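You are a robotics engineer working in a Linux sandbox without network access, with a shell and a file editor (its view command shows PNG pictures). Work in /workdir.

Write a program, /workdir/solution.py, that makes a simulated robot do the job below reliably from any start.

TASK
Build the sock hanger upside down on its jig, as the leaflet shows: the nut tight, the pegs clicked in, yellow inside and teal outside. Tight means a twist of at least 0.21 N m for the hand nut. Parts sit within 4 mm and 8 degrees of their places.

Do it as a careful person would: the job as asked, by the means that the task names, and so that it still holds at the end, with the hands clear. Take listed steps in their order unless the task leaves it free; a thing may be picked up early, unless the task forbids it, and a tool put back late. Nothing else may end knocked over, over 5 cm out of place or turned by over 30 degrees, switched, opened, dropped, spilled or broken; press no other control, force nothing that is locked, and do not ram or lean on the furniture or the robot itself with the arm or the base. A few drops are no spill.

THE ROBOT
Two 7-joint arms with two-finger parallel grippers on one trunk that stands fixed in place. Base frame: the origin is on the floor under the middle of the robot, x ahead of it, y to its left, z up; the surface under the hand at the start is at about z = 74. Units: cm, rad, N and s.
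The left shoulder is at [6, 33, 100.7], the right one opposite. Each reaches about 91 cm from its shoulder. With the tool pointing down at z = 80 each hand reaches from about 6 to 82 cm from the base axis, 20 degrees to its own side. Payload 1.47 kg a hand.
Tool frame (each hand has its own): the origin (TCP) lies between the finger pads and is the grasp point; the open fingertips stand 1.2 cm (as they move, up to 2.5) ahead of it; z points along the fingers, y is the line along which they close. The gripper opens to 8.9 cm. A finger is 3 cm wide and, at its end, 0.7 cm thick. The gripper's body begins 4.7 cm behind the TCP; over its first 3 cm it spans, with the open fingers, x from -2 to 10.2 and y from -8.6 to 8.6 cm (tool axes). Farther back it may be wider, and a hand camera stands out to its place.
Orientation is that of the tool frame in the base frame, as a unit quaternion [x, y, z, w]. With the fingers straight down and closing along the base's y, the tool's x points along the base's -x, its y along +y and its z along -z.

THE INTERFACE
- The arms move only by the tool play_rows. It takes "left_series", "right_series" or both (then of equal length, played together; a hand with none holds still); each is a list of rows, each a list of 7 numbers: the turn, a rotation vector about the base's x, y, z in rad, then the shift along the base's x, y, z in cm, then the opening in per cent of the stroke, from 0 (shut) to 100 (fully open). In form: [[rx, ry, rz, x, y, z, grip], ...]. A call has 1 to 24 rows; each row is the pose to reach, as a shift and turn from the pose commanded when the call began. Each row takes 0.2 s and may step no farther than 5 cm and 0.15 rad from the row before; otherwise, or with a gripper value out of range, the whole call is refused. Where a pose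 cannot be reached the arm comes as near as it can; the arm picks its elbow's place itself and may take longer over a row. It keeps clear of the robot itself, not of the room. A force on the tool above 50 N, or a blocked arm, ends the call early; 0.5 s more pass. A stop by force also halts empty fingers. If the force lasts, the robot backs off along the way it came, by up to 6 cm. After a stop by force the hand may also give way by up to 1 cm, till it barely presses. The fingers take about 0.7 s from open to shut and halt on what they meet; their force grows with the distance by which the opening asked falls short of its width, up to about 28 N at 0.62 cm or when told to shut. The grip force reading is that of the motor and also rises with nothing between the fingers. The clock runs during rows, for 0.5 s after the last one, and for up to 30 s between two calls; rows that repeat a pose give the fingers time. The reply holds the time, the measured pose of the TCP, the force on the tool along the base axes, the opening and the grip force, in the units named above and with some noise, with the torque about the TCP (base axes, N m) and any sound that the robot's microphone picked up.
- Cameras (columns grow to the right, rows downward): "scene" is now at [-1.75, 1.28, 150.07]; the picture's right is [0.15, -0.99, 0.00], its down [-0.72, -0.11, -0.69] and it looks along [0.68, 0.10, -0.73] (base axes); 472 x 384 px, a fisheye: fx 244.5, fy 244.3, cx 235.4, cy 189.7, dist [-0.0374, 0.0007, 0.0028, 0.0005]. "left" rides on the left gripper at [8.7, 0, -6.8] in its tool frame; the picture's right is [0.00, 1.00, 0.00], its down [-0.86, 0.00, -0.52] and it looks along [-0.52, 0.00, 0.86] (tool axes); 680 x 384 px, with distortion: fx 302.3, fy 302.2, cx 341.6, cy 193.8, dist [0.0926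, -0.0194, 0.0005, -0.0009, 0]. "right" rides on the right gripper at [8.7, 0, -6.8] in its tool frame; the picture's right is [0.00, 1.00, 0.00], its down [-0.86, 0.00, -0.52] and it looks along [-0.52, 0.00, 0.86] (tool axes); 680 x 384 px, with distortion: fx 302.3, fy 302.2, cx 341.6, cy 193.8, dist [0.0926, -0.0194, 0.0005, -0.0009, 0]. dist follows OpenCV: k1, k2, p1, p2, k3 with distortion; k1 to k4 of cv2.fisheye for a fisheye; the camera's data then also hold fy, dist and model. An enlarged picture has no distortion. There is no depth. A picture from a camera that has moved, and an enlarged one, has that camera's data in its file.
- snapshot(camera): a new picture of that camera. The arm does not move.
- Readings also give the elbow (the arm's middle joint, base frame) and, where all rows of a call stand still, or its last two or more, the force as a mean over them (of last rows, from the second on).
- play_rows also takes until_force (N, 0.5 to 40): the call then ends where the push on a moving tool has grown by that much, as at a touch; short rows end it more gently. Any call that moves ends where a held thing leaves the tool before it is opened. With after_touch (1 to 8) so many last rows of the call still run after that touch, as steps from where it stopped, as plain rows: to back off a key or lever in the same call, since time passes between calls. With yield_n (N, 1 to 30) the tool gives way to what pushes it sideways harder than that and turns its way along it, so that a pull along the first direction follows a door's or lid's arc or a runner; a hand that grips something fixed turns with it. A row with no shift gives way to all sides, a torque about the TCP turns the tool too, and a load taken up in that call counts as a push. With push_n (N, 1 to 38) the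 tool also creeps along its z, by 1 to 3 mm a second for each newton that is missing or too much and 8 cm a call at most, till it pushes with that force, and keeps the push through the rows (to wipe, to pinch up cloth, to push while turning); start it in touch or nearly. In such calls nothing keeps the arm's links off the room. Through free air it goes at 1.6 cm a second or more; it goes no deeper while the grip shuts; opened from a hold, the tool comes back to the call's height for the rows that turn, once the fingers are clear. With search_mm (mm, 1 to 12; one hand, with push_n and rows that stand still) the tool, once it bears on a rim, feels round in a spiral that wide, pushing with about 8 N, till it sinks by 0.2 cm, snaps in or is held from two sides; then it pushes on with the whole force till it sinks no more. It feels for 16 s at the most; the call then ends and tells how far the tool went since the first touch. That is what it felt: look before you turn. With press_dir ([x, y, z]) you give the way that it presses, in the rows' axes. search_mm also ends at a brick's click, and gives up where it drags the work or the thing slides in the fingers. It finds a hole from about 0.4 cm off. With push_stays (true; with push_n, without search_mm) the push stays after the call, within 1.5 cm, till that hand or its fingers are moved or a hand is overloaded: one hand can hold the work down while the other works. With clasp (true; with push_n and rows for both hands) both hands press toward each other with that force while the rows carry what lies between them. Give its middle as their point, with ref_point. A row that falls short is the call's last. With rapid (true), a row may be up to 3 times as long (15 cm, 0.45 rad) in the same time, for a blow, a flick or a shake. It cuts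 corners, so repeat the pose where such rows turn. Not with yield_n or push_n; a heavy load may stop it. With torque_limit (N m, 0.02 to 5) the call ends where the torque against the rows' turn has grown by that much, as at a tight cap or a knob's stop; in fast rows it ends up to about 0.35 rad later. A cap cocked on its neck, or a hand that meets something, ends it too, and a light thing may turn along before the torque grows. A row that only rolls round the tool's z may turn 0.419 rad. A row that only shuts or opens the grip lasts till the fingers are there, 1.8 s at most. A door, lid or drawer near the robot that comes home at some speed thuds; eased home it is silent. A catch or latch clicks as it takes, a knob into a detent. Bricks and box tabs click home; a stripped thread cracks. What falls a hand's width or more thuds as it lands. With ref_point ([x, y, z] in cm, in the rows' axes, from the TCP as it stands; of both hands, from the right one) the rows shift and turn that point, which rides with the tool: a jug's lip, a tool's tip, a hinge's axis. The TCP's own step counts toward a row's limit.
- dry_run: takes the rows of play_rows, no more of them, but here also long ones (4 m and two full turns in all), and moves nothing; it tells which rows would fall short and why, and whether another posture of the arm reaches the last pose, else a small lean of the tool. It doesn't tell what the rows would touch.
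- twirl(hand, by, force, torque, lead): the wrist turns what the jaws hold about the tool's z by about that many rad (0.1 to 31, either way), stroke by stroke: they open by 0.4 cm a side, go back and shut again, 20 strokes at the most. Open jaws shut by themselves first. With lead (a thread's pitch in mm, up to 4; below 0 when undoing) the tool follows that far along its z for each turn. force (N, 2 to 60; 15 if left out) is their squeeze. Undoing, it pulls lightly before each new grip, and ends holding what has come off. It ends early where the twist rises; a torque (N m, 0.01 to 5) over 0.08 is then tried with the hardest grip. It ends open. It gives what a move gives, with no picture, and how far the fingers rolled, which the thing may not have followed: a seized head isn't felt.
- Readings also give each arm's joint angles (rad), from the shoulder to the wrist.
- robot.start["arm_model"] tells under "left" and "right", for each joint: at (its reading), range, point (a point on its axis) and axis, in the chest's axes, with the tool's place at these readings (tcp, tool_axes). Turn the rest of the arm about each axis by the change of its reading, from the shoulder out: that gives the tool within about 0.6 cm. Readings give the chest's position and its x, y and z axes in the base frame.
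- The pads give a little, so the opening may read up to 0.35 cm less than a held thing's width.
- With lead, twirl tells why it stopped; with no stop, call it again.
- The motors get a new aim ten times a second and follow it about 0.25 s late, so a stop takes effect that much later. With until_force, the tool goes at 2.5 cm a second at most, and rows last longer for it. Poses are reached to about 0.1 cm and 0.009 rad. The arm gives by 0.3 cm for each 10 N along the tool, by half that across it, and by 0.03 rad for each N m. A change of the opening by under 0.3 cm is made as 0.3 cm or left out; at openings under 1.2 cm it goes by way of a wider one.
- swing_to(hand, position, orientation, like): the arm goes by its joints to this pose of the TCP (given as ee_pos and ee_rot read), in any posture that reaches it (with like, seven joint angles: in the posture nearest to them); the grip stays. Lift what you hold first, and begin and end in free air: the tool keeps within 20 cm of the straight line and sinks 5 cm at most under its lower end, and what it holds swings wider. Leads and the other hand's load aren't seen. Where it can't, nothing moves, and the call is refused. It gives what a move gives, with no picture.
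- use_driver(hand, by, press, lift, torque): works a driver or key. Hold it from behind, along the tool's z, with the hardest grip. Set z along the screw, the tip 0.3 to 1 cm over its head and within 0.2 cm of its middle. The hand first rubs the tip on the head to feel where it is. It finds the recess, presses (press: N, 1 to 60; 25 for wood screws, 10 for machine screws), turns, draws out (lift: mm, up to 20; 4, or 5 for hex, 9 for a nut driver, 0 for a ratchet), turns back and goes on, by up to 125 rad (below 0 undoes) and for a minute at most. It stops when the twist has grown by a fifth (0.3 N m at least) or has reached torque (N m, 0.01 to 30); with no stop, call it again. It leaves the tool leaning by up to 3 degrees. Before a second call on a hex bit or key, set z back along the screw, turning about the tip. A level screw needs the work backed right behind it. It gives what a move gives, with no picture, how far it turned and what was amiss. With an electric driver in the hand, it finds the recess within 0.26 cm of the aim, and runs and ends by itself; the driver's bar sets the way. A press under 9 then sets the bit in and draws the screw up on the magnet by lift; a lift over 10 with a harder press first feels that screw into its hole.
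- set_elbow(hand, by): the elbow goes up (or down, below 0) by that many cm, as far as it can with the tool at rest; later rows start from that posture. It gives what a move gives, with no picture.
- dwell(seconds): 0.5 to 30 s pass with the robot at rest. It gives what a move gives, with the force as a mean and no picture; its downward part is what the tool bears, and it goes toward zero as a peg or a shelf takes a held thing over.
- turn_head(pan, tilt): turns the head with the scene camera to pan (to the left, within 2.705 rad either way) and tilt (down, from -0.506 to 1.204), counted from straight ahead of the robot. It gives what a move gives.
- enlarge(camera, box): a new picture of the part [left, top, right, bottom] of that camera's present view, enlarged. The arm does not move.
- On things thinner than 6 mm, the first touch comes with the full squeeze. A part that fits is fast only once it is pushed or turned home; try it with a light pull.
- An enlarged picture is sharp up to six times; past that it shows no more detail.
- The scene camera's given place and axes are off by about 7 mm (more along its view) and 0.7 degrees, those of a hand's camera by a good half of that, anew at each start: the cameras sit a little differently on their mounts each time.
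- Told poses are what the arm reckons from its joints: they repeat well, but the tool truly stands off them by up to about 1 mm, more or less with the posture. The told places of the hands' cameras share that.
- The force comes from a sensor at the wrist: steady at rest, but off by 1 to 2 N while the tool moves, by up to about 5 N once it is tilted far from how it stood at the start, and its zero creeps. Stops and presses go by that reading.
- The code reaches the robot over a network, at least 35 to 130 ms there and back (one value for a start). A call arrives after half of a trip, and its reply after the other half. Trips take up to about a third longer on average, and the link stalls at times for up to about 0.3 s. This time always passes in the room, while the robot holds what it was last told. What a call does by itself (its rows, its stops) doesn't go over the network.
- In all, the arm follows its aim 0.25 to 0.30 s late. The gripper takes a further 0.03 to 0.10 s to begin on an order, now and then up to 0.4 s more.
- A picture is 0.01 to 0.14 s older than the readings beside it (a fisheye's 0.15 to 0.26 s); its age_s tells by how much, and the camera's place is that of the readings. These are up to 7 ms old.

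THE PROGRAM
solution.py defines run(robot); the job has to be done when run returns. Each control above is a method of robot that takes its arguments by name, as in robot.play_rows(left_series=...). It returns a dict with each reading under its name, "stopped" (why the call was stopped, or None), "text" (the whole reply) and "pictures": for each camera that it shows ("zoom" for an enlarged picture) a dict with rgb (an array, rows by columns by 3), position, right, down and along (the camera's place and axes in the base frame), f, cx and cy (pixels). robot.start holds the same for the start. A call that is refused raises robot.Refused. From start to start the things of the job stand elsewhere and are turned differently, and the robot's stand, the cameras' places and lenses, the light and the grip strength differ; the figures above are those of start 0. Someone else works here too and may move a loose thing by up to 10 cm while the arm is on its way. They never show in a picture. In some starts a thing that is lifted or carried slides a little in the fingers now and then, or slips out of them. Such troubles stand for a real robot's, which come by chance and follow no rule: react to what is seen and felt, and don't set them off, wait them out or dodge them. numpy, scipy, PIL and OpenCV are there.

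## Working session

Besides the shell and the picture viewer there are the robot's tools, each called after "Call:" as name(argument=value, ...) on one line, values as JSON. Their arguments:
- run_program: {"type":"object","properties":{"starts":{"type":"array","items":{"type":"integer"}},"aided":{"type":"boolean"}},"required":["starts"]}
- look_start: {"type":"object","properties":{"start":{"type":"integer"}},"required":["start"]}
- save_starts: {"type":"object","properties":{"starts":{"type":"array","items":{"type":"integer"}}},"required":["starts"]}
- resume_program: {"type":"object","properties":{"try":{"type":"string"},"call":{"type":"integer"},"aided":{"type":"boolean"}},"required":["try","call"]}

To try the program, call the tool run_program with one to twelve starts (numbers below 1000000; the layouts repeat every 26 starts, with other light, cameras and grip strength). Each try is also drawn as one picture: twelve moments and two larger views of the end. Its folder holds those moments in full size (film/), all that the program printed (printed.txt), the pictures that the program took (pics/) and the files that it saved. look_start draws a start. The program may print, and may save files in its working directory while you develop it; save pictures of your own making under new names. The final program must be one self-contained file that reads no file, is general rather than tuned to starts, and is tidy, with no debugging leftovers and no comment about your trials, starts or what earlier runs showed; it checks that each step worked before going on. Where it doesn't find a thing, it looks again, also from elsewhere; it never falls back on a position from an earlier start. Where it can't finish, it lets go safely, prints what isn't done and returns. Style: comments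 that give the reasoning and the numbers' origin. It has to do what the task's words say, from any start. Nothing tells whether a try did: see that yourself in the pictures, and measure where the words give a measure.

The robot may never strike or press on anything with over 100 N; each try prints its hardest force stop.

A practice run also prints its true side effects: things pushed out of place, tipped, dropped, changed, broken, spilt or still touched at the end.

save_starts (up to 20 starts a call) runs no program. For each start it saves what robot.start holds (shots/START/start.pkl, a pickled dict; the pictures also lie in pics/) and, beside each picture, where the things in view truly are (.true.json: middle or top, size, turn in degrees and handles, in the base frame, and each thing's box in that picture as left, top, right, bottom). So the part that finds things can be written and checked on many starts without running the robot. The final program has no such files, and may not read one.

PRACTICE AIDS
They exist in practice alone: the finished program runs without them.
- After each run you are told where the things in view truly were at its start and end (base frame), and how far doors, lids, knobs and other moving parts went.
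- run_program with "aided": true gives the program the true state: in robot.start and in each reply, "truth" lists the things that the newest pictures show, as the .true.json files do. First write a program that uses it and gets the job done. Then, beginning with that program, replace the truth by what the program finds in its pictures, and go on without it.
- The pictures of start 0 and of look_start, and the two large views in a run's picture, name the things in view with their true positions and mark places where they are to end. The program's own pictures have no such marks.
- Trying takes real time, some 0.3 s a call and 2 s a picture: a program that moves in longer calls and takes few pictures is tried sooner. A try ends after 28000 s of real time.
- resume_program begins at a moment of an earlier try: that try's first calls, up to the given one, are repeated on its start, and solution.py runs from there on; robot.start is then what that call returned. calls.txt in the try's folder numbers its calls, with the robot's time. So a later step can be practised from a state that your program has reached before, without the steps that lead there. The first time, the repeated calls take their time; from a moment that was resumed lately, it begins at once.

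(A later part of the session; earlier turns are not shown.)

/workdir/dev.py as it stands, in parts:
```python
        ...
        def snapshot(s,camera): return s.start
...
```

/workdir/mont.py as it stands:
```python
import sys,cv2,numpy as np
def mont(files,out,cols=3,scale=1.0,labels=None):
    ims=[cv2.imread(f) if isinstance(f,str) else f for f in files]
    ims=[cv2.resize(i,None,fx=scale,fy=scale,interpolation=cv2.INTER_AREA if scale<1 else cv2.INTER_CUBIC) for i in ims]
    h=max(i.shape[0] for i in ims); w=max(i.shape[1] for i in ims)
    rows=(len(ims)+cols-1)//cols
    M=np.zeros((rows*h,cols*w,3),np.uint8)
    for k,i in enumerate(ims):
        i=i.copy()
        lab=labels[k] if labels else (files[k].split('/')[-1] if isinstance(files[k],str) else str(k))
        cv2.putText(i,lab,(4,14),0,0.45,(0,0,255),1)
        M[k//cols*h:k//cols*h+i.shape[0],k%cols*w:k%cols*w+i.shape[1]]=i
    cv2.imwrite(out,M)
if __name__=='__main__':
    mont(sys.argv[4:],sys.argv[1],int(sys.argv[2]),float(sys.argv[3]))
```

```bash
cd /workdir && cat src/g_bench.py src/h_plan.py; cat rec.py res.sh build.sh p.sh sum.py tr.py ed.py
```

```text
# ---------------------------------------------------------------- what stands where
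# The seats in the hub's frame, in the leaflet's order.
BAR_SEATS = [turn(z=k * np.pi / 3) @ shift(PIN_CIRCLE, 0, BAR_HEIGHT) for k in range(6)]
SEATS = {BAR: BAR_SEATS, DISC: [shift(z=BAR_HEIGHT + DISC_HEIGHT)], NUT: [shift(z=BAR_HEIGHT + DISC_HEIGHT + NUT_HEIGHT)],
         **{kind: [seat @ shift(SOCKET[tint], 0, -PEG_PLUG) for seat in BAR_SEATS] for tint, kind in PEGS.items()}}


class Bench:
    """Everything on the table, as it was last seen."""

    def __init__(self, centre, leaflet):
        self.jig, self.hub, self.leaflet = shift(*centre), shift(*centre), leaflet
        self.rack, self.slots = None, rack_slots()
        self.loose = []
        self.filled = {kind: set() for kind in SEATS}

    def fitted(self, *kinds):
        return [Part(kind, self.hub @ SEATS[kind][k]) for kind in kinds or SEATS for k in sorted(self.filled[kind])]

    def racked(self):
        return [Part(PEGS[tint], self.rack @ slot) for slot, tint in self.slots] if self.rack is not None else []

    def supply(self, kind):
        return [part for part in self.loose + self.racked() if part.kind is kind]

    def lacking(self, kind):
        return len(SEATS[kind]) - len(self.filled[kind])

    def take(self, part):
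        self.loose = [other for other in self.loose if other is not part]
        if self.rack is not None:
            self.slots = [(slot, tint) for slot, tint in self.slots if distance(self.rack @ slot, part.pose) > 1e-6]

    def legs(self):
        return [Box(self.jig, (-JIG_LEG[0], y - JIG_LEG[2], TABLE - JIG_TOP), (JIG_LEG[0], y + JIG_LEG[2], -JIG_THICK))
                for y in (-JIG_LEG[1], JIG_LEG[1])]

    def furniture(self):
        """The jig's plate and legs, the hub with its pins and its stud, the leaflet and the rack's board."""
        centre = self.jig[:3, 3]
        solids = [Drum(centre, JIG_RADIUS, JIG_TOP - JIG_THICK, JIG_TOP - 0.15), Drum(centre, RIB_END, JIG_TOP, JIG_TOP + PIN_HEIGHT),
                  Drum(centre, NUT_BORE, JIG_TOP, JIG_TOP + STUD_HEIGHT), Easel(self.leaflet), *self.legs()]
        if self.rack is not None:
            solids.append(Box(self.rack @ shift(z=TABLE - PEG_IN_RACK), np.multiply(RACK_SIZE, [-0.5, -0.5, 0]), np.multiply(RACK_SIZE, [0.5, 0.5, 1])))
        return solids

    def solids(self, but=None):
        parts = [part for part in self.loose + self.racked() + self.fitted() if but is None or distance(part.pose, but.pose) > 1e-6]
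        return self.furniture() + [solid for part in parts for solid in part.solids()]

    # ---- what hides what
    def hanger_pieces(self, *kinds):
        return [piece for part in self.fitted(*kinds) for piece in part.pieces()]

    def table_view(self, view):
        """The picture without what the jig, the hanger and the leaflet hide of the table."""
        half = LEAFLET_WIDTH / 2 + 0.7
        leaflet = np.vstack([grid([-0.7, LEAFLET_DEPTH], [-half, half], [0]), grid([LEAFLET_SETBACK - 0.7, LEAFLET_DEPTH], [-half, half], [LEAFLET_HEIGHT])])
        legs = [carry(leg.pose, grid(*zip(-leg.half, leg.half))) for leg in self.legs()]
        return view.behind([carry(self.jig, barrel(JIG_RADIUS, -JIG_THICK, 0, 48)), carry(self.leaflet, leaflet), *legs, *self.hanger_pieces()])

    def plate_view(self, view):
        """The picture without what the hub and the hanger hide of the jig's plate."""
        return view.behind([carry(self.hub, barrel(HUB_RADIUS + 0.2, 0, PIN_HEIGHT)), carry(self.hub, barrel(0.7, 0, STUD_HEIGHT)), *self.hanger_pieces()])

    # ---- keeping track
    def scan(self, view):
        """Checks the known loose parts that this picture should show, forgets those that have gone, and adds new ones."""
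        table = self.table_view(view)
        self.scan_rack(table)
        levels = {TABLE: table.behind([piece for part in self.racked() for piece in part.pieces()]), JIG_TOP: self.plate_view(view)}
        for part in list(self.loose):
            seen = levels[JIG_TOP if part.middle[2] > JIG_TOP else TABLE]
            if seen.shows(carry(part.pose, part.kind.face)).mean() > 0.5 and np.linalg.norm(part.middle - view.eye) < max(part.range, 40):
                self.loose.remove(part)
                again = settle(seen, part.kind, part.pose, 0.7)
                self.loose += [again] if again else []
        for kind in (BAR, DISC, NUT):
            for level, seen in levels.items() if self.lacking(kind) else ():
                seen = seen.behind([piece for part in self.supply(kind) for piece in part.pieces()])
                for part in spot_bars(seen, level) if kind is BAR else spot_round(seen, kind, level):
                    self.add(part)

    def add(self, part):
        """Takes up a new sighting if a part can lie there; where there are too many, the oldest sighting is stale."""
        away = np.linalg.norm((part.middle - self.jig[:3, 3])[:2])
        if away > (JIG_RADIUS if part.middle[2] > JIG_TOP else 62) or clearance(part.middle[None], self.furniture())[0] < 0.2:
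            return
        self.loose = [other for other in self.loose if np.linalg.norm(other.middle - part.middle) > 1.5] + [part]
        if len(self.supply(part.kind)) > self.lacking(part.kind):
            self.loose.remove(next(other for other in self.loose if other.kind is part.kind))

    def scan_rack(self, view):
        """Follows the rack by the pegs that are in it, and looks for it anew if they are not where they were."""
        if not self.slots:
            return
        if self.rack is not None:
            plain = [(slot, PEGS[tint]) for slot, tint in self.slots if view.shows(carry(self.rack @ slot, PEGS[tint].face)).mean() > 0.7
                     and np.linalg.norm((self.rack @ slot)[:3, 3] - view.eye) < 45]
            if not plain or self.fit_rack(view, plain):
                return
        rack = spot_rack(view, self.slots)
        if rack is not None:
            self.rack = rack
            self.fit_rack(view, [(slot, PEGS[tint]) for slot, tint in self.slots])

    def fit_rack(self, view, pegs):
        def edges(view, pose):
            return [kind.outline(view, pose @ slot).moved(slot) for slot, kind in pegs]

        rack, _ = fit([view], edges, self.rack, [0.5, 0.5, 0, 0, 0, 0.04], (0.6, 0.25, 0.12))
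        there = np.mean([looks_like(view, kind, rack @ slot) for slot, kind in pegs]) > 0.7
        self.rack = rack if there else self.rack
        return there

    def follow_hub(self, view):
        """Measures the hub anew, by its rim and by the bars on it: it spins at a touch, and has a millimetre of play.

        Gives how much too high it seemed to be.
        """
        bars = [BAR_SEATS[k] for k in self.filled[BAR]]
        rim_view, bar_view = view.behind(self.hanger_pieces()), view.behind(self.hanger_pieces(DISC, NUT, *PEGS.values()))
        if bars:
            angles = np.linspace(-0.5, 0.5, 101)
            poses = self.hub @ turns(angles[:, None] * UP)
            white = [view.read(whiteness(view), carry(poses, np.vstack([carry(seat, line((2.5, y, z), (11, y, z), 0.5)) for seat in bars])))
                     for y, z in ((0, 0), (-1.6, -0.7), (1.6, -0.7))]
            ridge = np.clip(white[0] - np.maximum(white[1], white[2]), 0, 0.4) * (np.minimum(white[1], white[2]) > 0)
            self.hub = poses[gaussian_filter1d(ridge.mean(1) - 0.02 * abs(angles), 1.5).argmax()]

        def edges(view, pose):
            found = [edge.moved(seat) for seat in bars for edge in (BAR.outline(view, pose @ seat), *RINGS.values())]
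            found = [edge.only(bar_view.shows(carry(pose, edge.points)) & (np.linalg.norm(edge.points[:, :2], axis=1) > 5)) for edge in found]
            return found + rims(rim_view, pose)

        start = self.jig @ turn(z=heading(self.hub))
        hub, _ = fit([view], edges, start, [0.2, 0.2, 0.12, 0, 0, 0.05 if bars else 0], (0.5, 0.2, 0.12))
        self.hub = shift(z=JIG_TOP - hub[2, 3]) @ hub
        return hub[2, 3] - JIG_TOP


# ---------------------------------------------------------------- how to take a part and where to put it
APPROACH = 4.5                                       # from here the camera has the whole part between the open fingers
HOVER = {BAR: 3.2, DISC: 5.0, NUT: 3.6, **dict.fromkeys(PEGS.values(), 3.2)}
LEANS = np.array([0, -0.15, 0.15, -0.3, 0.3, -0.45, 0.45, -0.6, 0.6, -0.75, 0.75, -0.9, 0.9])

Grasp = namedtuple('Grasp', 'tool held width opening cost')       # held is the part's pose in the tool frame
Target = namedtuple('Target', 'seat pose cost')                   # seat is None for a place to rest and take it anew
Plan = namedtuple('Plan', 'hand part grasp way_out target')


def grasps(part, dearest):
    """The ways to take a part with the fingers closing level, up to a cost, as a Grasp of arrays.

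    A leaning tool holds with the lower corner of its fingertips. Beside the jig's rim or at the end of the arm's reach
    a part is held off the pads' middle (by side), or taken askew (by swing), so that the closing fingers turn it square.
    """
    kind, found = part.kind, []
    swings = [0] if kind in (DISC, NUT) else np.array([0, -0.15, 0.15, -0.3, 0.3, -0.45, 0.45, -0.6, 0.6, -0.9, 0.9])
    ways = grid(LEANS, (0, np.pi), swings, (1.7, 1.0), [0] if kind is BAR else np.arange(-3, 4) * 0.42)
    costs = abs(ways) @ [1.5, 0, 4, 0, 1.5] + 2 * (ways[:, 2] != 0) + 1.2 * (1.7 - ways[:, 3])
    floor = carry(part.pose, kind.corners)[:, 2].min()
    for point, axis, width, bite, cost in kind.pinches:
        point, across = carry(part.pose, [point])[0], part.pose[:3, :3] @ axis
        if abs(across[2]) > 0.35:
            continue
        down = unit(across * across[2] - UP)
        frame = np.eye(4)
        frame[:3, :3] = np.column_stack([np.cross(across, down), across, down])
        # Where the pinched point lies on the 3 cm wide pad: off its middle, and in from its tip.
        off = np.clip(3 * np.sin(ways[:, 0]), -1.0, 1.0) + ways[:, 4]
        depth = (min(bite, point[2] - floor - 0.28) - 1.5 * abs(np.sin(ways[:, 0])) + off * np.sin(ways[:, 0])) / np.cos(ways[:, 0])
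        fits = (abs(off) < 1.3) & (depth > 0.08) & (cost + costs < dearest)
        if not fits.any():
            continue
        lean, flip, swing, spare, _ = ways[fits].T
        square = frame @ turns(flip[:, None] * UP) @ turns(lean[:, None] * Y) @ shifts(
            np.column_stack([off[fits], 0 * lean, depth[fits] - tip_ahead(width)]))
        found.append(Grasp(shift(*point) @ turns(swing[:, None] * UP) @ square, inverse(shift(*point) @ square) @ part.pose,
                           np.full(len(lean), width), width / np.cos(swing) + 2.4 * abs(np.tan(swing)) + spare, cost + costs[fits]))
    return Grasp(*map(np.concatenate, zip(*found))) if found else None


def seats(bench, kind, shoulder):
    """The free seats. Round parts go on at any spin, and pegs best with their levers along the bar, as in the leaflet.

    Those far from the shoulder are filled first, while there is still a choice among the parts.
    """
    targets = []
    for k, seat in enumerate(SEATS[kind]):
        for spin in ([0] if kind is BAR else np.arange(12) * np.pi / 6) if k not in bench.filled[kind] else ():
            pose = bench.hub @ seat @ turn(z=spin)
            far = max(0, np.linalg.norm((carry(pose, [kind.middle])[0] - shoulder)[:2]) - 64)
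            targets.append(Target(k, pose, 5.0 * (kind in PEGS.values() and abs(np.sin(spin)) > 0.1) - 0.2 * far))
    return targets


def rests(bench, kind):
    """Places on the jig's plate between the bars, which both hands reach; a peg would not stand there."""
    if kind in PEGS.values():
        return []
    targets = []
    for angle in heading(bench.hub) + (np.arange(6) + 0.5) * np.pi / 3:
        point = carry(bench.jig @ turn(z=angle), [(12.3 if kind is BAR else 11.3, 0, 0)])[0]
        if all(np.linalg.norm(part.middle - point) > 5 for part in bench.loose):
            targets += [Target(None, kind.resting(point, turn(z=angle + spin), JIG_TOP), 6.0)
                        for spin in ((0, np.pi) if kind is BAR else np.arange(6) * np.pi / 3)]
    return targets


def hold_cost(kind, held):
    """How ill each hold suits the part's seat."""
    tool = inverse(held)
    if kind is BAR:
        # Held far from its hole, a bar turns in the fingers when it meets the pin. The camera sees most from the hole's side.
        tips = carry(tool, [(0, 0, tip_ahead(BAR_WIDTH))])[..., 0, 0]
        return np.where(tips > 9, np.inf, 0.8 * (tool[..., 0, 0] > 0))
    if kind is NUT:
        # The wrist turns it about the tool's axis.
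        return np.where((tool[..., 2, 2] > -np.cos(0.07)) | (np.linalg.norm(held[..., :2, 3], axis=-1) > 0.4), np.inf, 0)
    return np.zeros(held.shape[:-2])


def put_costs(hand, kind, tools, helds, targets):
    """What it costs to bring each hold from its tool pose to each target; infinite where the arm does not reach."""
    ends = np.array([target.pose for target in targets]) @ inverse(helds)[:, None]
    slack = np.minimum(hand.slack(ends), hand.slack(shift(z=HOVER[kind] + 3) @ ends))
    costs = np.array([target.cost for target in targets]) + 0.3 * np.maximum(0, 4 - slack) + hand.effort(tools[:, None], ends)
    costs += np.where([target.seat is not None for target in targets], hold_cost(kind, helds)[:, None], 0)
    return np.where((slack > 0.5) & (ends[..., 2, 2] < -0.5), costs, np.inf)


def can_put(held, width, target, solids, least=0.0):
    """Whether the hand has room to come down on the target and to open there."""
    return room_for(shifts(np.array([0, 1.5, 3, 5, 8])[:, None] * UP) @ target.pose @ inverse(held), width + 1.2, solids).min() > least


def way_out(hand, part, grasp, solids):
    """The poses by which hand and part get to where they can rise freely, as from under the jig's rim; None if there are none."""
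    if room_for(grasp.tool @ shifts(np.linspace(-APPROACH, 0, 4)[:, None] * UP), grasp.opening, solids).min() < 0:
        return None
    load = carry(grasp.tool @ grasp.held, part.kind.skin)
    racked = part.kind in PEGS.values() and part.upright
    first = UP * (PEG_PLUG + 0.25 if racked else 0.3)
    gap = clearance(load + first, solids).min()
    if gap < 0.1 and np.linalg.norm(turn_between(grasp.tool @ grasp.held, part.pose)) > 0.01:
        return None
    backs = [-far * grasp.tool[:3, 2] for far in (3, 6, 9)]
    for aside in [UP] + backs + [far * ray + rise * UP for far in (1.5, 3, 5, 8, 11) for rise in (1.5, 3.5) for ray in spokes(12)]:
        offsets = first + np.vstack([line(0 * UP, aside, 1.0), line(aside, aside + 8 * UP, 1.2)])
        path = shifts(offsets) @ grasp.tool
        if (clearance(load + offsets[:, None], solids).min() > min(gap - 0.02, 0.35) and hand.slack(path).min() > 0
                and room_for(path, grasp.width, solids).min() > 0):
            return [shift(*first) @ grasp.tool, shift(*first + aside) @ grasp.tool]
    return None


def nearest_shoulder(hands, parts):
    return min((hand.shoulder for hand in hands), key=lambda shoulder: sum(np.linalg.norm(part.middle - shoulder) for part in parts))


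def plan_transfer(bench, hands, parts, targets, dearest, shunned=()):
    """The cheapest way to take one of the parts to one of the targets, or None.

    Reach is weighed for all ways at once; room takes longer and is checked in the order of cost.
    Tool poses near the shunned ones have failed before.
    """
    ways = []
    for part in parts if targets else ():
        grasp = grasps(part, dearest)
        for hand in hands if grasp else ():
            slack = np.min([hand.slack(tool) for tool in (grasp.tool, grasp.tool @ shift(z=-APPROACH), shift(z=8) @ grasp.tool)], 0)
            cost = grasp.cost + 0.3 * np.maximum(0, 4 - slack) + hand.effort(hand.pose, grasp.tool) + 0.6 * hand.parked
            for pose in shunned:
                cost = cost + 2 * np.exp(-((grasp.tool - pose)[:, :3] ** 2 * [4, 4, 4, 0.1]).sum((1, 2)))
            reached = np.flatnonzero(slack > 0.5)
            costs = cost[reached, None] + put_costs(hand, part.kind, grasp.tool[reached], grasp.held[reached], targets)
            ways += [(row.min(), hand, part, Grasp(*(field[k] for field in grasp)), row) for k, row in zip(reached, costs)]
    best, solids = (np.inf, None), {part: bench.solids(but=part) for part in parts}
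    for least, hand, part, grasp, row in sorted(ways, key=lambda way: way[0]):
        if least >= best[0]:
            break
        out = way_out(hand, part, grasp, solids[part])
        for index in np.argsort(row) if out else ():
            if row[index] < best[0] and can_put(grasp.held, grasp.width, targets[index], solids[part]):
                best = row[index], Plan(hand, part, grasp, out, targets[index])
    return best[1]


def useful_rests(bench, hands, kind):
    """The resting places from which the part can go on to a seat with a plain grasp."""
    goals = seats(bench, kind, bench.jig[:3, 3])
    return [rest for rest in rests(bench, kind) if plan_transfer(bench, hands, [Part(kind, rest.pose)], goals, 1.5)]


def plan_next(bench, hands, kind, shunned):
    """Plain grasps come before awkward ones, and for each of those the direct way before the one by a resting place."""
    parts = bench.supply(kind)
    goals = seats(bench, kind, nearest_shoulder(hands, parts))
    stops = functools.lru_cache(maxsize=None)(lambda: useful_rests(bench, hands, kind))
    for dearest in (2.0, 4.0, 6.0, np.inf):
        plan = plan_transfer(bench, hands, parts, goals, dearest, shunned) or plan_transfer(bench, hands, parts, stops(), dearest, shunned)
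        if plan:
            return plan
    return None


def plan_put(bench, hand, kind, held, targets):
    """The best target for what the hand holds as it does now, or None; the fingers' gap may be used up for that."""
    costs = put_costs(hand, kind, hand.pose[None], held[None], targets)[0] if targets else []
    solids = bench.solids()
    return next((targets[k] for k in np.argsort(costs) if np.isfinite(costs[k]) and can_put(held, hand.span, targets[k], solids, -0.22)), None)


def vantage(bench, hands, points, far):
    """A hand and a tool pose from which its camera sees most of the points past the jig and the leaflet, from this far."""
    tilt, bearing, roll = grid([0.1, 0.35, 0.6, 0.85], np.arange(12) * np.pi / 6, np.arange(12) * np.pi / 6).T
    # The fingers hide the lower third of the picture, so the camera aims 0.15 rad under the points.
    cameras = (shift(*points.mean(0)) @ turns(bearing[:, None] * UP) @ turns(tilt[:, None] * Y) @ turns(roll[:, None] * UP)
               @ shift(z=far) @ turn(x=np.pi - 0.15))
    sights = np.linspace(points + UP, cameras[:, None, :3, 3], 25)[1:]
    hidden = (clearance(sights, bench.furniture()).min(0) < 0.2).mean(1)
    ways = []
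    for hand in hands:
        tools = cameras @ inverse(hand.mount)
        costs = 5 * hidden + tilt + (1 + tools[:, 2, 2]) * 3 + 2 * hand.effort(hand.pose, tools) + 0.3 * hand.parked
        ways += [(cost, hand, tool) for cost, tool, slack in zip(costs, tools, hand.slack(tools)) if slack > 2 and tool[2, 2] < -0.65]
    solids = bench.solids()
    for _, hand, tool in sorted(ways, key=lambda way: way[0]):
        if room_for(tool[None], STROKE, solids)[0] > 2.5:
            return hand, tool
    return None, None


import pickle as _pk, traceback as _tb, time as _tm
_KINDS={k.name:k for k in SEATS}
class Rec:
    def __init__(s,robot):
        s._r=robot; s.start=robot.start; s.Refused=robot.Refused; s.log=[('start',{},robot.start)]; s.states={}; s.base=0
        if '_STATE' in globals():
            st=_pk.loads(_STATE); s.base=st['call']; s.start=dict(s.dwell(seconds=0.5)); s.start['arm_model']=st['arm_model']
    def __getattr__(s,name):
        f=getattr(s._r,name)
        def g(**k):
            r=f(**k); s.log.append((name,k,r)); return r
        return g
def _dump(job):
    b=job.bench; R=job.robot; call=len(R.log)-1+R.base
    R.states[call]=_pk.dumps(dict(call=call,arm_model=R.start['arm_model'],hands=[(h.mount,h.sag,h.parked,h.opening) for h in job.hands],
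        bench={k:v for k,v in b.__dict__.items() if k not in('loose','filled')},loose=[(p.kind.name,p.pose,p.range) for p in b.loose],filled={k.name:v for k,v in b.filled.items()}))
    return call
def _load(job):
    st=_pk.loads(_STATE); b=job.bench=Bench(np.zeros(3),np.eye(4)); b.__dict__.update(st['bench'])
    b.loose=[Part(_KINDS[n],p,r) for n,p,r in st['loose']]; b.filled={_KINDS[n]:v for n,v in st['filled'].items()}
    for h,(h.mount,h.sag,h.parked,h.opening) in zip(job.hands,st['hands']): h.note(h.reply)
_transfer=Job.transfer
def _tr(self,kind):
    print('@',_dump(self),kind.name,'cpu %.0f'%_tm.process_time()); return _transfer(self,kind)
Job.transfer=_tr
if '_STATE' in globals(): Job.survey=_load
_run=run
def run(robot):
    robot=Rec(robot)
    try: _run(robot)
    except Exception: print(_tb.format_exc()[-1500:])
    finally:
        _pk.dump(robot.log,open('log.pkl','wb')); _pk.dump(robot.states,open('states.pkl','wb'))
#!/bin/bash
# usage: res.sh RUNDIR CALL  -> dev build that resumes there
cd /workdir; python3 -c "
import pickle,sys
print('\n_STATE='+repr(pickle.load(open('runs/$1/states.pkl','rb'))[$2]))" > my/state.py && shift 2 && ./build.sh my/state.py "$@" rec.py
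#!/bin/bash
# usage: build.sh [extra dev file ...]
cd /workdir; cat src/[a-m]_*.py "$@" > solution.py; cat src/[a-m]_*.py > lib.py; python3 -m py_compile solution.py
#!/bin/bash
for r in "$@"; do echo "== $r"; grep -v '^ *\(~\|\^\)' /workdir/runs/$r/printed.txt | cut -c1-190; done
import sys,pickle,numpy as np
from dev import *
L=pickle.load(open(sys.argv[1]+'/log.pkl','rb'))
a,b=(int(sys.argv[2]),int(sys.argv[3])) if len(sys.argv)>3 else (0,len(L))
for i,(n,k,r) in list(enumerate(L))[a:b]:
    if 'left_ee_pos' not in r: print(i,n,k); continue
    s='left' if 'left_series' in k or k.get('hand')=='left' else 'right'
    o={x:y for x,y in k.items() if 'series' not in x}
    rows=k.get(s+'_series',[])
    print(i,n,s[0],len(rows),o,'t',r['t'],np.array(r[s+'_ee_pos']),'w',r[s+'_grip_width'],'F',np.array(r[s+'_contact_force']),'j',np.array(r[s+'_joint angles']).round(2),(r['stopped'] or '')[:150],r.get('heard') or '')
import sys
from dev import *
L=pickle.load(open(sys.argv[1]+'/log.pkl','rb')); name=sys.argv[2] if len(sys.argv)>2 else 'hanger arm'
last=None
for i,(n,k,r) in enumerate(L):
    T=[t for t in r.get('truth',[]) if name in t['name'] and t['centre'][2]>(81 if 'peg' not in name else 80)]
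    s=' | '.join('%.1f %.1f %.1f y%d t%d'%(*t['centre'],t['yaw'],t['tilt']) for t in sorted(T,key=lambda t:(t['yaw']+15)%360))
    if T and s!=last: print(i,n[:4],r.get('t',''),s); last=s
def sub(f,a,b,n=1):
    s=open('src/'+f).read(); assert s.count(a)>=1,(f,a); assert n==0 or s.count(a)==n,(f,a,s.count(a)); open('src/'+f,'w').write(s.replace(a,b))
def between(f,a,b,new):
    s=open('src/'+f).read(); i=s.index(a); j=s.index(b,i) if b else len(s); open('src/'+f,'w').write(s[:i]+new+s[j:])
```

```bash
cd /workdir && ./p.sh 019_start1 | tail -70; cat dev.py
```

```text
 after True [45.85 -1.15] 28.1 sag -0.14
@ 222 yellow peg cpu 11
pick yellow peg right [ 33.37 -21.05  78.35] -97.1 lean 0.00 open 2.9 cost 0.0 seat 3 t 399.7
 hold [-0.07  0.   -0.05] [-0.002 -0.005  0.001] [0.97] True 1.2
 hold2 [-0.12  0.   -0.  ] [-0.002  0.     0.001] [0.97]
 socket [ 0.    0.01 -0.  ] [0.96 1.  ]
 aim [0.19 0.23 0.12] [0.007 0.002 0.008] hub [45.91 -0.97] 28.5 sag -0.02
 down 0.56 [ 0.3  0.  -0.4] None
 search 0.29 None [-0.48 -0.96  7.73] [-0.19, -0.04, -0.18] 
 search 0.26 None [ 2.03 -0.41  7.88] [-0.21, 0.0, -0.06] 
 hold [-0.02 -0.    0.03] [0.002 0.047 0.001] [0.81] True 1.2
 hold2 [ 0.21 -0.    0.  ] [ 0.001  0.003 -0.   ] [0.66]
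 socket [-0.03 -0.08  0.  ] [0.25 0.5 ]
 aim [-0.   -0.11 -0.01] [-0.001 -0.003 -0.009] hub [46.01 -0.98] 28.5 sag 0.00
 down 0.68 [ 0.9 -0.2 -0.3] None
 search 0.19 None [ 0.86 -0.32  7.39] [0.15, 0.3, -0.33] 
 search 0.19 None [ 0.7  -0.37  6.65] [-0.23, 0.04, 0.01] 
 hold [-0.18 -0.   -0.01] [0.001 0.043 0.   ] [0.9] True 1.2
 hold2 [ 0.01 -0.    0.  ] [ 0.001  0.002 -0.   ] [0.66]
 socket [-0.07  0.07 -0.  ] [0.25 0.47]
 aim [ 0.08 -0.12  0.07] [-0.002 -0.003  0.006] hub [45.95 -1.  ] 28.9 sag -0.01
 down 0.80 [ 0.5  0.1 -1. ] None
 search 0.22 None [1.12 0.28 7.75] [-0.05, 0.1, -0.47] 
 search 0.19 None [2.39 0.76 6.59] [0.0, -0.22, -0.02] 
 hold [-0.2   0.   -0.03] [0.    0.088 0.001] [0.76] True 1.2
 socket [-0.02  0.38  0.  ] [0.17 0.44]
 aim [ 0.5   0.06 -0.02] [-0.039  0.073 -0.035] hub [46.   -0.99] 27.1 sag 0.01
 down 0.83 [ 0.  -0.1 -0.3] None
 search 0.17 None [ 0.94 -0.26  7.29] [0.0, 0.23, -0.58] 
 search 0.20 None [ 1.77 -0.03  6.41] [-0.25, 0.06, 0.02] 
 hold [ 0.   -0.   -0.05] [ 0.001 -0.021 -0.001] [1.] True 1.2
 hold2 [-0.07 -0.    0.01] [ 0.001 -0.005 -0.   ] [1.]
 socket [-0.02  0.03 -0.  ] [0.   0.29]
 aim [ 0.16 -0.36 -0.01] [-0.001 -0.007  0.045] hub [45.96 -1.04] 29.8 sag 0.00
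 down 1.19 [0.4 0.1 0.9] None
 search 1.03 None [ 0.39 -0.22  7.61] [-0.35, 0.04, 0.0] 
 hold [ 0.02  0.   -0.01] [-0.001 -0.013  0.   ] [1.] True 1.2
 hold2 [-0.01  0.    0.01] [-0.001 -0.004  0.   ] [1.]
 socket [0.02 0.1  0.  ] [0.   0.21]
 aim [-0.01  0.25  0.07] [ 0.003 -0.001 -0.024] hub [45.98 -1.  ] 28.4 sag 0.02
 down 1.18 [0.4 0.1 1.1] None
 search 1.02 None [ 0.43 -0.31  7.86] [-0.28, -0.08, -0.02] 
 hold [ 0.02 -0.   -0.02] [ 0.    -0.016  0.   ] [0.97] True 1.2
 hold2 [-0.02 -0.    0.01] [ 0.    -0.004  0.   ] [0.93]
 socket [0.04 0.21 0.  ] [0.12 0.26]
 aim [ 0.   -0.04 -0.03] [ 0.005 -0.009 -0.002] hub [45.98 -1.  ] 28.3 sag 0.03
 down 1.12 [0.2 0.1 1.2] None
 search 0.98 None [ 0.34 -0.31  7.85] [-0.3, -0.12, -0.03] 
 hold [ 0.03  0.   -0.03] [-0.    -0.019  0.   ] [1.] True 1.2
 hold2 [-0.02 -0.    0.01] [-0.001 -0.004 -0.   ] [0.93]
 socket [0.05 0.15 0.  ] [0.04 0.21]
 aim [ 0.05 -0.03  0.  ] [ 0.008 -0.006 -0.006] hub [45.96 -0.98] 28.3 sag 0.01
 down 1.14 [0.3 0.1 0.9] None
 search 0.97 None [ 0.45 -0.32  7.89] [-0.3, 0.02, -0.02] 
Trouble: the yellow peg does not go on
Traceback (most recent call last):
  File "solution.py", line 1656, in run
    try: _run(robot)
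  File "solution.py", line 1624, in run
    Job(robot).build()
  File "solution.py", line 1611, in build
    self.transfer(kind)
  File "solution.py", line 1650, in _tr
    print('@',_dump(self),kind.name,'cpu %.0f'%_tm.process_time()); return _transfer(self,kind)
  File "solution.py", line 1517, in transfer
    target = self.put(hand, target)
  File "solution.py", line 1448, in put
    raise Trouble(f'the {kind.name} does not go on')
<run_path>.Trouble: the yellow peg does not go on

import pickle, numpy as np, cv2
from lib import *
from mont import mont
def pose_of(r,side):
    p=shift(*r[side+'_ee_pos']); p[:3,:3]=Rotation.from_quat(r[side+'_ee_rot']).as_matrix(); return p
def views_of(path,mounts=None):
    """list of (call index, side, kind, View)"""
    L=pickle.load(open(path,'rb')); out=[]; last=L[0][2]
    for i,(n,k,r) in enumerate(L):
        if isinstance(r,dict) and 'left_ee_pos' in r: last=r
        if n in('snapshot','enlarge'):
            side=k['camera']; key=side if n=='snapshot' else 'zoom'
            if side=='scene': out.append((i,side,key,View(r['pictures'][key]))); continue
            out.append((i,side,key,View(r['pictures'][key],pose_of(last,side),(mounts or {}).get(side,CAMERA_MOUNT),last[side+'_grip_width'])))
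    return L,out
def bgr(v): return np.ascontiguousarray(np.clip(v.rgb,0,255).astype(np.uint8)[...,::-1])
def dots(im,px,col=(0,0,255),s=1,r=1):
    for p in np.reshape(px,(-1,2)):
        if abs(p).max()<5000: cv2.circle(im,(int(round((p[0]+.5)*s*16-8)),int(round((p[1]+.5)*s*16-8))),int(r*16),col,-1,cv2.LINE_AA,4)
    return im
def show_edges(v,edges,pose,s=1,span=None):
    im=cv2.resize(bgr(v),None,fx=s,fy=s,interpolation=cv2.INTER_CUBIC)
    for e in edges:
        dots(im,v.project(carry(pose,e.points)),(0,0,255),s,0.8)
        if span: dots(im,e.find(v,pose,span)[1],(0,255,0),s,0.6)
    return im
np.set_printoptions(precision=3,suppress=True,linewidth=170)
def calibrated_views(run):
    L=pickle.load(open(run+'/log.pkl','rb')); mounts={}
    class R:
        def __init__(s,r): s.start=r
        def snapshot(s,camera): return s.start
    S=run.rstrip('/').split('start')[-1]
    import os
    r=pickle.load(open(f'shots/{S}/start.pkl','rb')) if os.path.exists(f'shots/{S}') else L[0][2]
    for s in ('left','right'):
        h=Hand(R(r),s); h.calibrate(); mounts[s]=h.mount
    L,V=views_of(run+'/log.pkl',mounts)
    return L,{i:v for i,s,k,v in V}
def crop(im,px,m=30):
    lo=np.maximum(px.min(0)-m,0).astype(int); hi=(px.max(0)+m).astype(int); return im[lo[1]:hi[1],lo[0]:hi[0]]
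def hcat(ims):
    H=max(i.shape[0] for i in ims); return np.hstack([np.pad(i,((0,H-i.shape[0]),(0,4),(0,0))) for i in ims])
def vcat(ims):
    W=max(i.shape[1] for i in ims); return np.vstack([np.pad(i,((0,4),(0,W-i.shape[1]),(0,0))) for i in ims])
```

```bash
cd /workdir && ./p.sh 019_start3 | awk '/yellow/{f=1} f' | head -80; python3 sum.py runs/019_start1 207 250 | cut -c1-330
```

```text
@ 732 yellow peg cpu 110
pick yellow peg right [ 32.18 -21.75  78.35] -95.5 lean 0.00 open 2.9 cost 0.0 seat 4 t 1422.9
 hold [-0.01  0.    0.06] [-0.    -0.02   0.001] [1.] True 1.19
 hold2 [-0.03  0.    0.01] [-0.    -0.004  0.   ] [1.]
 socket [-0.04 -0.14 -0.  ] [0.88 1.  ]
 aim [ 0.02 -0.05 -0.09] [0.006 0.003 0.007] hub [40.93 -6.1 ] 29.6 sag -0.03
 down 0.81 [-0.1  0.7 -0.1] None
 search 0.46 None [0.14 0.27 7.83] [-0.3, -0.03, -0.23] 
 search 0.25 None [0.69 0.51 8.08] [-0.11, 0.25, -0.19] 
 hold [-0.02 -0.    0.13] [ 0.002  0.007 -0.   ] [0.94] True 1.19
 hold2 [ 0.11 -0.    0.01] [ 0.    -0.001 -0.   ] [0.91]
 socket [-0.   -0.07  0.  ] [0.   0.47]
 aim [ 0.18 -0.14  0.  ] [-0.004 -0.     0.027] hub [40.95 -6.08] 31.2 sag -0.04
 down 0.90 [-0.4  0.4 -0.1] None
 search 0.07 snap [0.12 1.7  6.06] [-0.03, -0.01, -0.22] ): it sank and bears again, or is held from two sides; the com
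 after False [41.   -6.15] 34.4 sag -0.03
@ 754 yellow peg cpu 111
pick yellow peg right [ 31.72 -26.26  78.35] -95.4 lean 0.00 open 2.9 cost 0.0 seat 2 t 1493.5
 hold [0.01 0.01 0.16] [-0.006 -0.021  0.   ] [0.97] True 1.19
 hold2 [0.03 0.01 0.01] [-0.005 -0.003  0.   ] [0.97]
 socket [ 0.01  0.02 -0.  ] [1. 1.]
 aim [0.14 0.16 0.09] [-0.001  0.006 -0.005] hub [41.04 -6.04] 34.0 sag 0.05
 down 0.71 [ 0.1  0.6 -1.1] None
 search 0.26 None [-0.29  0.31  7.67] [-0.1, 0.24, -0.33] 
 search 0.10 snap [ 1.14 -2.68  9.84] [0.25, 0.23, -0.16] ): it sank and bears again, or is held from two sides; the com
 after True [40.98 -5.98] 33.0 sag 0.03
@ 770 yellow peg cpu 111
pick yellow peg right [ 31.3  -30.7   78.35] -95.4 lean 0.00 open 2.9 cost 0.0 seat 5 t 1537.2
 hold [ 0.02 -0.    0.08] [ 0.002 -0.025 -0.   ] [1.] True 1.19
 hold2 [-0.02 -0.    0.  ] [ 0.002 -0.002  0.   ] [0.88]
 socket [-0.04  0.02 -0.  ] [1. 1.]
 aim [-0.19  0.01 -0.02] [ 0.002 -0.001 -0.004] hub [40.93 -5.97] 32.5 sag 0.05
 down 0.79 [ 0.3  0.4 -1. ] None
 search 0.50 None [0.15 0.16 7.71] [-0.16, -0.04, -0.22] 
 search 0.44 None [ 1.1  -0.51  7.95] [-0.15, 0.02, -0.07] 
 hold [0.03 0.   0.14] [-0.001 -0.007 -0.   ] [0.88] True 1.19
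 hold2 [0.17 0.   0.01] [ 0.    -0.004 -0.   ] [0.81]
 socket [-0.01  0.05  0.  ] [0.28 0.47]
 aim [ 0.35 -0.2   0.23] [ 0.003 -0.01  -0.022] hub [40.92 -5.96] 31.7 sag 0.04
 down 1.04 [0.  0.6 0.7] None
 search 0.40 None [-0.41  0.19  7.65] [-0.1, -0.26, -0.44] 
 search 0.37 None [0.01 0.   7.81] [-0.03, 0.31, -0.03] 
 hold [-0.11  0.    0.06] [0.   0.08 0.  ] [0.85] True 1.19
 socket [-0.02  0.29 -0.  ] [0.   0.56]
 aim [-0.34  0.06 -0.03] [-0.041 -0.074 -0.037] hub [40.91 -5.96] 29.5 sag 0.07
 down 0.86 [-0.1  0.9 -0.8] None
 search 0.35 None [-0.11  0.14  6.47] [0.18, -0.16, -0.46] 
 search 0.33 None [0.08 0.16 5.75] [0.0, 0.3, 0.0] 
 hold [-0.12  0.    0.09] [-0.     0.014 -0.   ] [0.83] True 1.19
 hold2 [-0.01  0.   -0.  ] [0.    0.002 0.   ] [0.73]
 socket [-0.02 -0.01  0.  ] [0.21 0.56]
 aim [ 0.02 -0.09  0.06] [-0.008 -0.006 -0.011] hub [40.91 -5.98] 29.2 sag 0.06
 down 0.95 [ 0.4  0.7 -0.7] None
 search 0.33 None [-0.01  0.31  6.99] [0.17, -0.13, -0.39] 
 search 0.30 None [-0.72  0.87  6.46] [-0.03, 0.26, -0.02] 
 hold [-0.12  0.    0.1 ] [0.001 0.02  0.001] [0.8] True 1.19
 hold2 [-0.02  0.   -0.  ] [0.    0.003 0.   ] [0.77]
 socket [-0.02  0.01  0.  ] [0.21 0.47]
 aim [-0.04 -0.03  0.09] [-0.002 -0.013 -0.008] hub [40.86 -5.94] 29.0 sag 0.08
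 down 0.37 [-0.3  0.9 -0.2] None
 search 0.31 None [-0.14  0.24  6.22] [-0.01, 0.3, -0.04] 
 search 0.31 None [ 0.99 -0.16  6.25] [-0.17, -0.01, -0.03] 
 hold [-0.11 -0.    0.08] [-0.     0.001 -0.   ] [0.78] True 1.19
 hold2 [-0.04  0.    0.01] [ 0.    -0.002  0.   ] [0.86]
 socket [-0.02  0.1   0.  ] [0.21 0.56]
 aim [-0.09 -0.17  0.05] [ 0.003 -0.006 -0.046] hub [40.93 -5.97] 26.6 sag 0.03
 down 0.92 [ 0.5  0.7 -0.4] None
 search 0.30 None [ 0.73 -0.04  6.71] [0.03, 0.29, -0.39] 
 search 0.32 None [ 0.53 -0.37  6.28] [0.04, 0.33, -0.01] 
 hold [-0.1  -0.    0.09] [-0.    -0.015 -0.   ] [0.88] True 1.19
 hold2 [0.   0.   0.01] [-0.    -0.001 -0.   ] [0.78]
 socket [0.02 0.06 0.  ] [0.12 0.5 ]
 aim [ 0.02 -0.26 -0.02] [ 0.001  0.001 -0.042] hub [41.01 -6.  ] 24.2 sag -0.02
 down 1.04 [ 0.2  1.2 -0.6] None
 search 0.34 None [-0.72  0.32  6.89] [0.21, 0.31, -0.55] ): it sank and bears again, or is held from two sides; the com
 search 0.34 None [-0.92  0.99  6.17] [-0.03, 0.27, -0.01] 
 hold [-0.1   0.    0.08] [-0.    -0.001  0.   ] [0.83] True 1.19
 hold2 [-0.03  0.    0.01] [-0.001 -0.003  0.   ] [0.88]
 socket [ 0.02 -0.3   0.  ] [0.08 0.53]
 aim [-0.02  0.02  0.06] [0.001 0.006 0.035] hub [40.92 -5.98] 26.3 sag 0.04
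207 snapshot {'camera': 'right'}
208 play_rows r 12 {} t 375.4 [ 37.41 -21.49  86.34] w 2.91 F [ 0.7 -0.1  0.1] j [-0.13 -0.33  0.5   2.66  0.22  0.78 -1.27]  
209 snapshot {'camera': 'right'}
210 play_rows r 9 {'until_force': 6} t 378.1 [ 37.57 -21.45  81.83] w 2.91 F [ 0.7 -0.2 -0.1] j [-0.16 -0.19  0.53  2.7   0.17  0.61 -1.22]  
211 play_rows r 2 {} t 379.3 [ 37.59 -21.44  81.85] w 1.2 F [ 0.8 -0.1  0.2] j [-0.16 -0.19  0.53  2.7   0.17  0.61 -1.22]  
212 play_rows r 2 {'until_force': 8} t 380.4 [ 37.55 -21.54  82.87] w 1.2 F [ 0.6  0.  -0.3] j [-0.15 -0.22  0.52  2.7   0.18  0.65 -1.24]  
213 play_rows r 2 {'until_force': 8} t 381.4 [ 37.53 -21.54  83.91] w 1.2 F [ 0.5  0.  -0.2] j [-0.14 -0.26  0.51  2.7   0.2   0.68 -1.24]  
214 play_rows r 7 {} t 383.4 [45.69 -9.45 95.65] w 1.2 F [ 0.4 -0.1 -0.3] j [-0.13 -0.02  0.66  2.09  0.01  1.07 -1.03]  
215 play_rows r 4 {} t 384.9 [45.68 -9.63 92.58] w 1.2 F [ 0.6  0.2 -0.2] j [-0.12  0.02  0.66  2.15 -0.01  0.97 -1.02]  
216 snapshot {'camera': 'right'}
217 play_rows r 3 {} t 386.4 [45.78 -9.61 90.6 ] w 1.2 F [ 0.2 -0.2 -0.2] j [-0.12  0.05  0.66  2.18 -0.03  0.92 -0.99]  
218 play_rows r 6 {'until_force': 3} t 387.8 [45.76 -9.52 90.08] w 1.2 F [ 0.4 -0.1 -0.7] j [-0.12  0.06  0.66  2.18 -0.04  0.9  -0.98] stopped in row 4 (right hand): the force on the tool changed by as much as was asked; the commanded pose now lies on the row's line, as far along as t 
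219 play_rows r 2 {'push_n': 24, 'search_mm': 3, 'press_dir': [0, 0, -1]} t 394.6 [45.69 -9.27 89.38] w 1.2 F [ 0.4  0.  -1.7] j [-0.1   0.09  0.65  2.18 -0.09  0.91 -0.94] stopped in row 2 (right hand): it sank and bears again, or is held from two sides; the commanded pose is now the measured one snap
220 play_rows r 2 {} t 395.8 [45.69 -9.26 89.41] w 2.39 F [ 0.3 -0.2  0.2] j [-0.1   0.09  0.65  2.17 -0.09  0.91 -0.93]  
221 play_rows r 5 {} t 397.4 [45.67 -9.25 95.43] w 2.39 F [ 0.3 -0.1  0.1] j [-0.1  -0.    0.65  2.08 -0.01  1.07 -0.99]  
222 snapshot {'camera': 'right'}
223 play_rows r 7 {} t 399.7 [ 33.39 -20.98  86.17] w 2.89 F [0.4 0.  0. ] j [-0.03 -0.48  0.47  2.78  0.3   0.81 -1.26]  
224 snapshot {'camera': 'right'}
225 play_rows r 10 {'until_force': 6} t 402.7 [ 33.38 -21.05  81.69] w 2.89 F [ 0.4 -0.2  0.1] j [-0.05 -0.33  0.52  2.83  0.27  0.62 -1.23]  
226 play_rows r 2 {} t 404.1 [ 33.35 -21.05  81.68] w 1.2 F [ 0.4 -0.1  0.1] j [-0.06 -0.32  0.52  2.82  0.27  0.63 -1.23]  
227 play_rows r 2 {'until_force': 8} t 405.2 [ 33.36 -21.05  82.66] w 1.2 F [ 0.5 -0.2 -0.2] j [-0.07 -0.37  0.53  2.82  0.3   0.67 -1.25]  
228 play_rows r 2 {'until_force': 8} t 406.4 [ 33.43 -21.02  83.81] w 1.2 F [ 0.2  0.  -0.1] j [-0.06 -0.4   0.52  2.8   0.3   0.72 -1.26]  
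229 play_rows r 10 {} t 409.1 [38.3  -5.15 95.41] w 1.2 F [ 0.2 -0.1  0. ] j [-0.28 -0.23  0.94  2.22  0.21  1.06  0.05]  
230 play_rows r 3 {} t 410.3 [38.36 -5.21 92.45] w 1.2 F [0.4 0.1 0.1] j [-0.3  -0.16  0.98  2.27  0.16  0.98  0.09]  
231 snapshot {'camera': 'right'}
232 play_rows r 2 {} t 411.6 [38.51 -4.85 90.67] w 1.2 F [ 0.1 -0.2  0. ] j [-0.3  -0.11  1.    2.29  0.12  0.91  0.12]  
233 play_rows r 6 {'until_force': 3} t 413.1 [38.53 -4.96 89.93] w 1.2 F [ 0.3  0.  -0.4] j [-0.3  -0.09  1.    2.3   0.1   0.89  0.13] stopped in row 5 (right hand): the force on the tool changed by as much as was asked; the commanded pose now lies on the row's line, as far along as t 
234 play_rows r 2 {'push_n': 24, 'search_mm': 3, 'press_dir': [0, 0, -1]} t 430.3 [38.39 -5.01 89.66] w 1.2 F [ 3.3 -2.2  8.5] j [-0.27 -0.09  0.97  2.31  0.09  0.87  0.16]  
235 play_rows r 2 {'push_n': 38, 'search_mm': 3, 'press_dir': [0, 0, -1]} t 447.2 [38.18 -5.01 89.63] w 1.2 F [ 6.5 -0.9  6. ] j [-0.23 -0.1   0.94  2.33  0.11  0.86  0.16]  
236 play_rows r 5 {} t 448.8 [38.32 -5.09 91.83] w 1.2 F [ 6.8  0.8 -5.4] j [-0.22 -0.13  0.92  2.27  0.13  0.96  0.1 ]  
237 play_rows r 2 {} t 449.8 [38.45 -4.88 92.6 ] w 1.2 F [ 5.7  1.  -4.3] j [-0.22 -0.14  0.91  2.26  0.14  0.98  0.1 ]  
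238 snapshot {'camera': 'right'}
239 play_rows r 2 {} t 451.1 [38.27 -4.98 90.8 ] w 1.2 F [ 0.8 -0.1 -1.3] j [-0.22 -0.09  0.92  2.28  0.1   0.94  0.14]  
240 play_rows r 7 {'until_force': 3} t 452.8 [38.4  -4.94 90.07] w 1.2 F [ 0.9 -0.2 -0.3] j [-0.22 -0.08  0.93  2.3   0.09  0.9   0.15] stopped in row 5 (right hand): the force on the tool changed by as much as was asked; the commanded pose now lies on the row's line, as far along as t 
241 play_rows r 2 {'push_n': 24, 'search_mm': 3, 'press_dir': [0, 0, -1]} t 470.0 [38.55 -4.62 89.58] w 1.2 F [-1.8  0.7  6.6] j [-0.2   0.01  0.91  2.24  0.01  0.96  0.22]  
242 play_rows r 2 {'push_n': 38, 'search_mm': 3, 'press_dir': [0, 0, -1]} t 486.8 [38.33 -4.59 89.58] w 1.2 F [ 3.9 -1.8  6.9] j [-0.17 -0.01  0.89  2.26  0.02  0.94  0.23]  
243 play_rows r 6 {} t 488.6 [38.32 -4.98 92.16] w 1.2 F [ 5.3  1.2 -4.5] j [-0.16 -0.13  0.85  2.27  0.12  0.97  0.1 ]  
244 play_rows r 2 {} t 489.7 [38.44 -5.05 92.51] w 1.2 F [ 6.3  1.4 -6. ] j [-0.16 -0.13  0.85  2.26  0.12  0.98  0.12]  
245 snapshot {'camera': 'right'}
246 play_rows r 2 {} t 491.7 [38.48 -5.22 90.79] w 1.2 F [ 0.5 -0.2 -1.3] j [-0.17 -0.09  0.86  2.28  0.09  0.93  0.13]  
247 play_rows r 7 {'until_force': 3} t 493.3 [38.48 -5.22 90.18] w 1.2 F [ 0.5  0.1 -1. ] j [-0.16 -0.08  0.86  2.29  0.08  0.91  0.14] stopped in row 5 (right hand): the force on the tool changed by as much as was asked; the commanded pose now lies on the row's line, as far along as t 
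248 play_rows r 2 {'push_n': 24, 'search_mm': 3, 'press_dir': [0, 0, -1]} t 510.5 [38.42 -5.11 89.6 ] w 1.2 F [6.8 3.7 5.1] j [-0.14 -0.04  0.86  2.28  0.02  0.92  0.21]  
249 play_rows r 2 {'push_n': 38, 'search_mm': 3, 'press_dir': [0, 0, -1]} t 527.4 [38.41 -5.32 89.57] w 1.2 F [ 3.3 -1.   5.9] j [-0.12 -0.02  0.83  2.26 -0.    0.94  0.22]  
```

```bash
cd /workdir && cat > solution.py <<'E'
import numpy as np
def run(robot):
    r=robot.start
    print(r['right_ee_pos'], r['right_contact_force'])
    n=0
    for k in range(22):
        r = robot.play_rows(right_series=[[0,0,0,0,0,-0.1,0]]*3)
        print(r['right_ee_pos'], r['right_contact_force'], r.get('right_mean force'), r['right_ft_torque'], r.get('heard'), r['stopped'])
        if r.get('heard'): n=1
        if n: n+=1
        if n>5 or r['right_contact_force'][2]>42: break
    r=robot.snapshot(camera='right')
E
```

```text
(no output)
```

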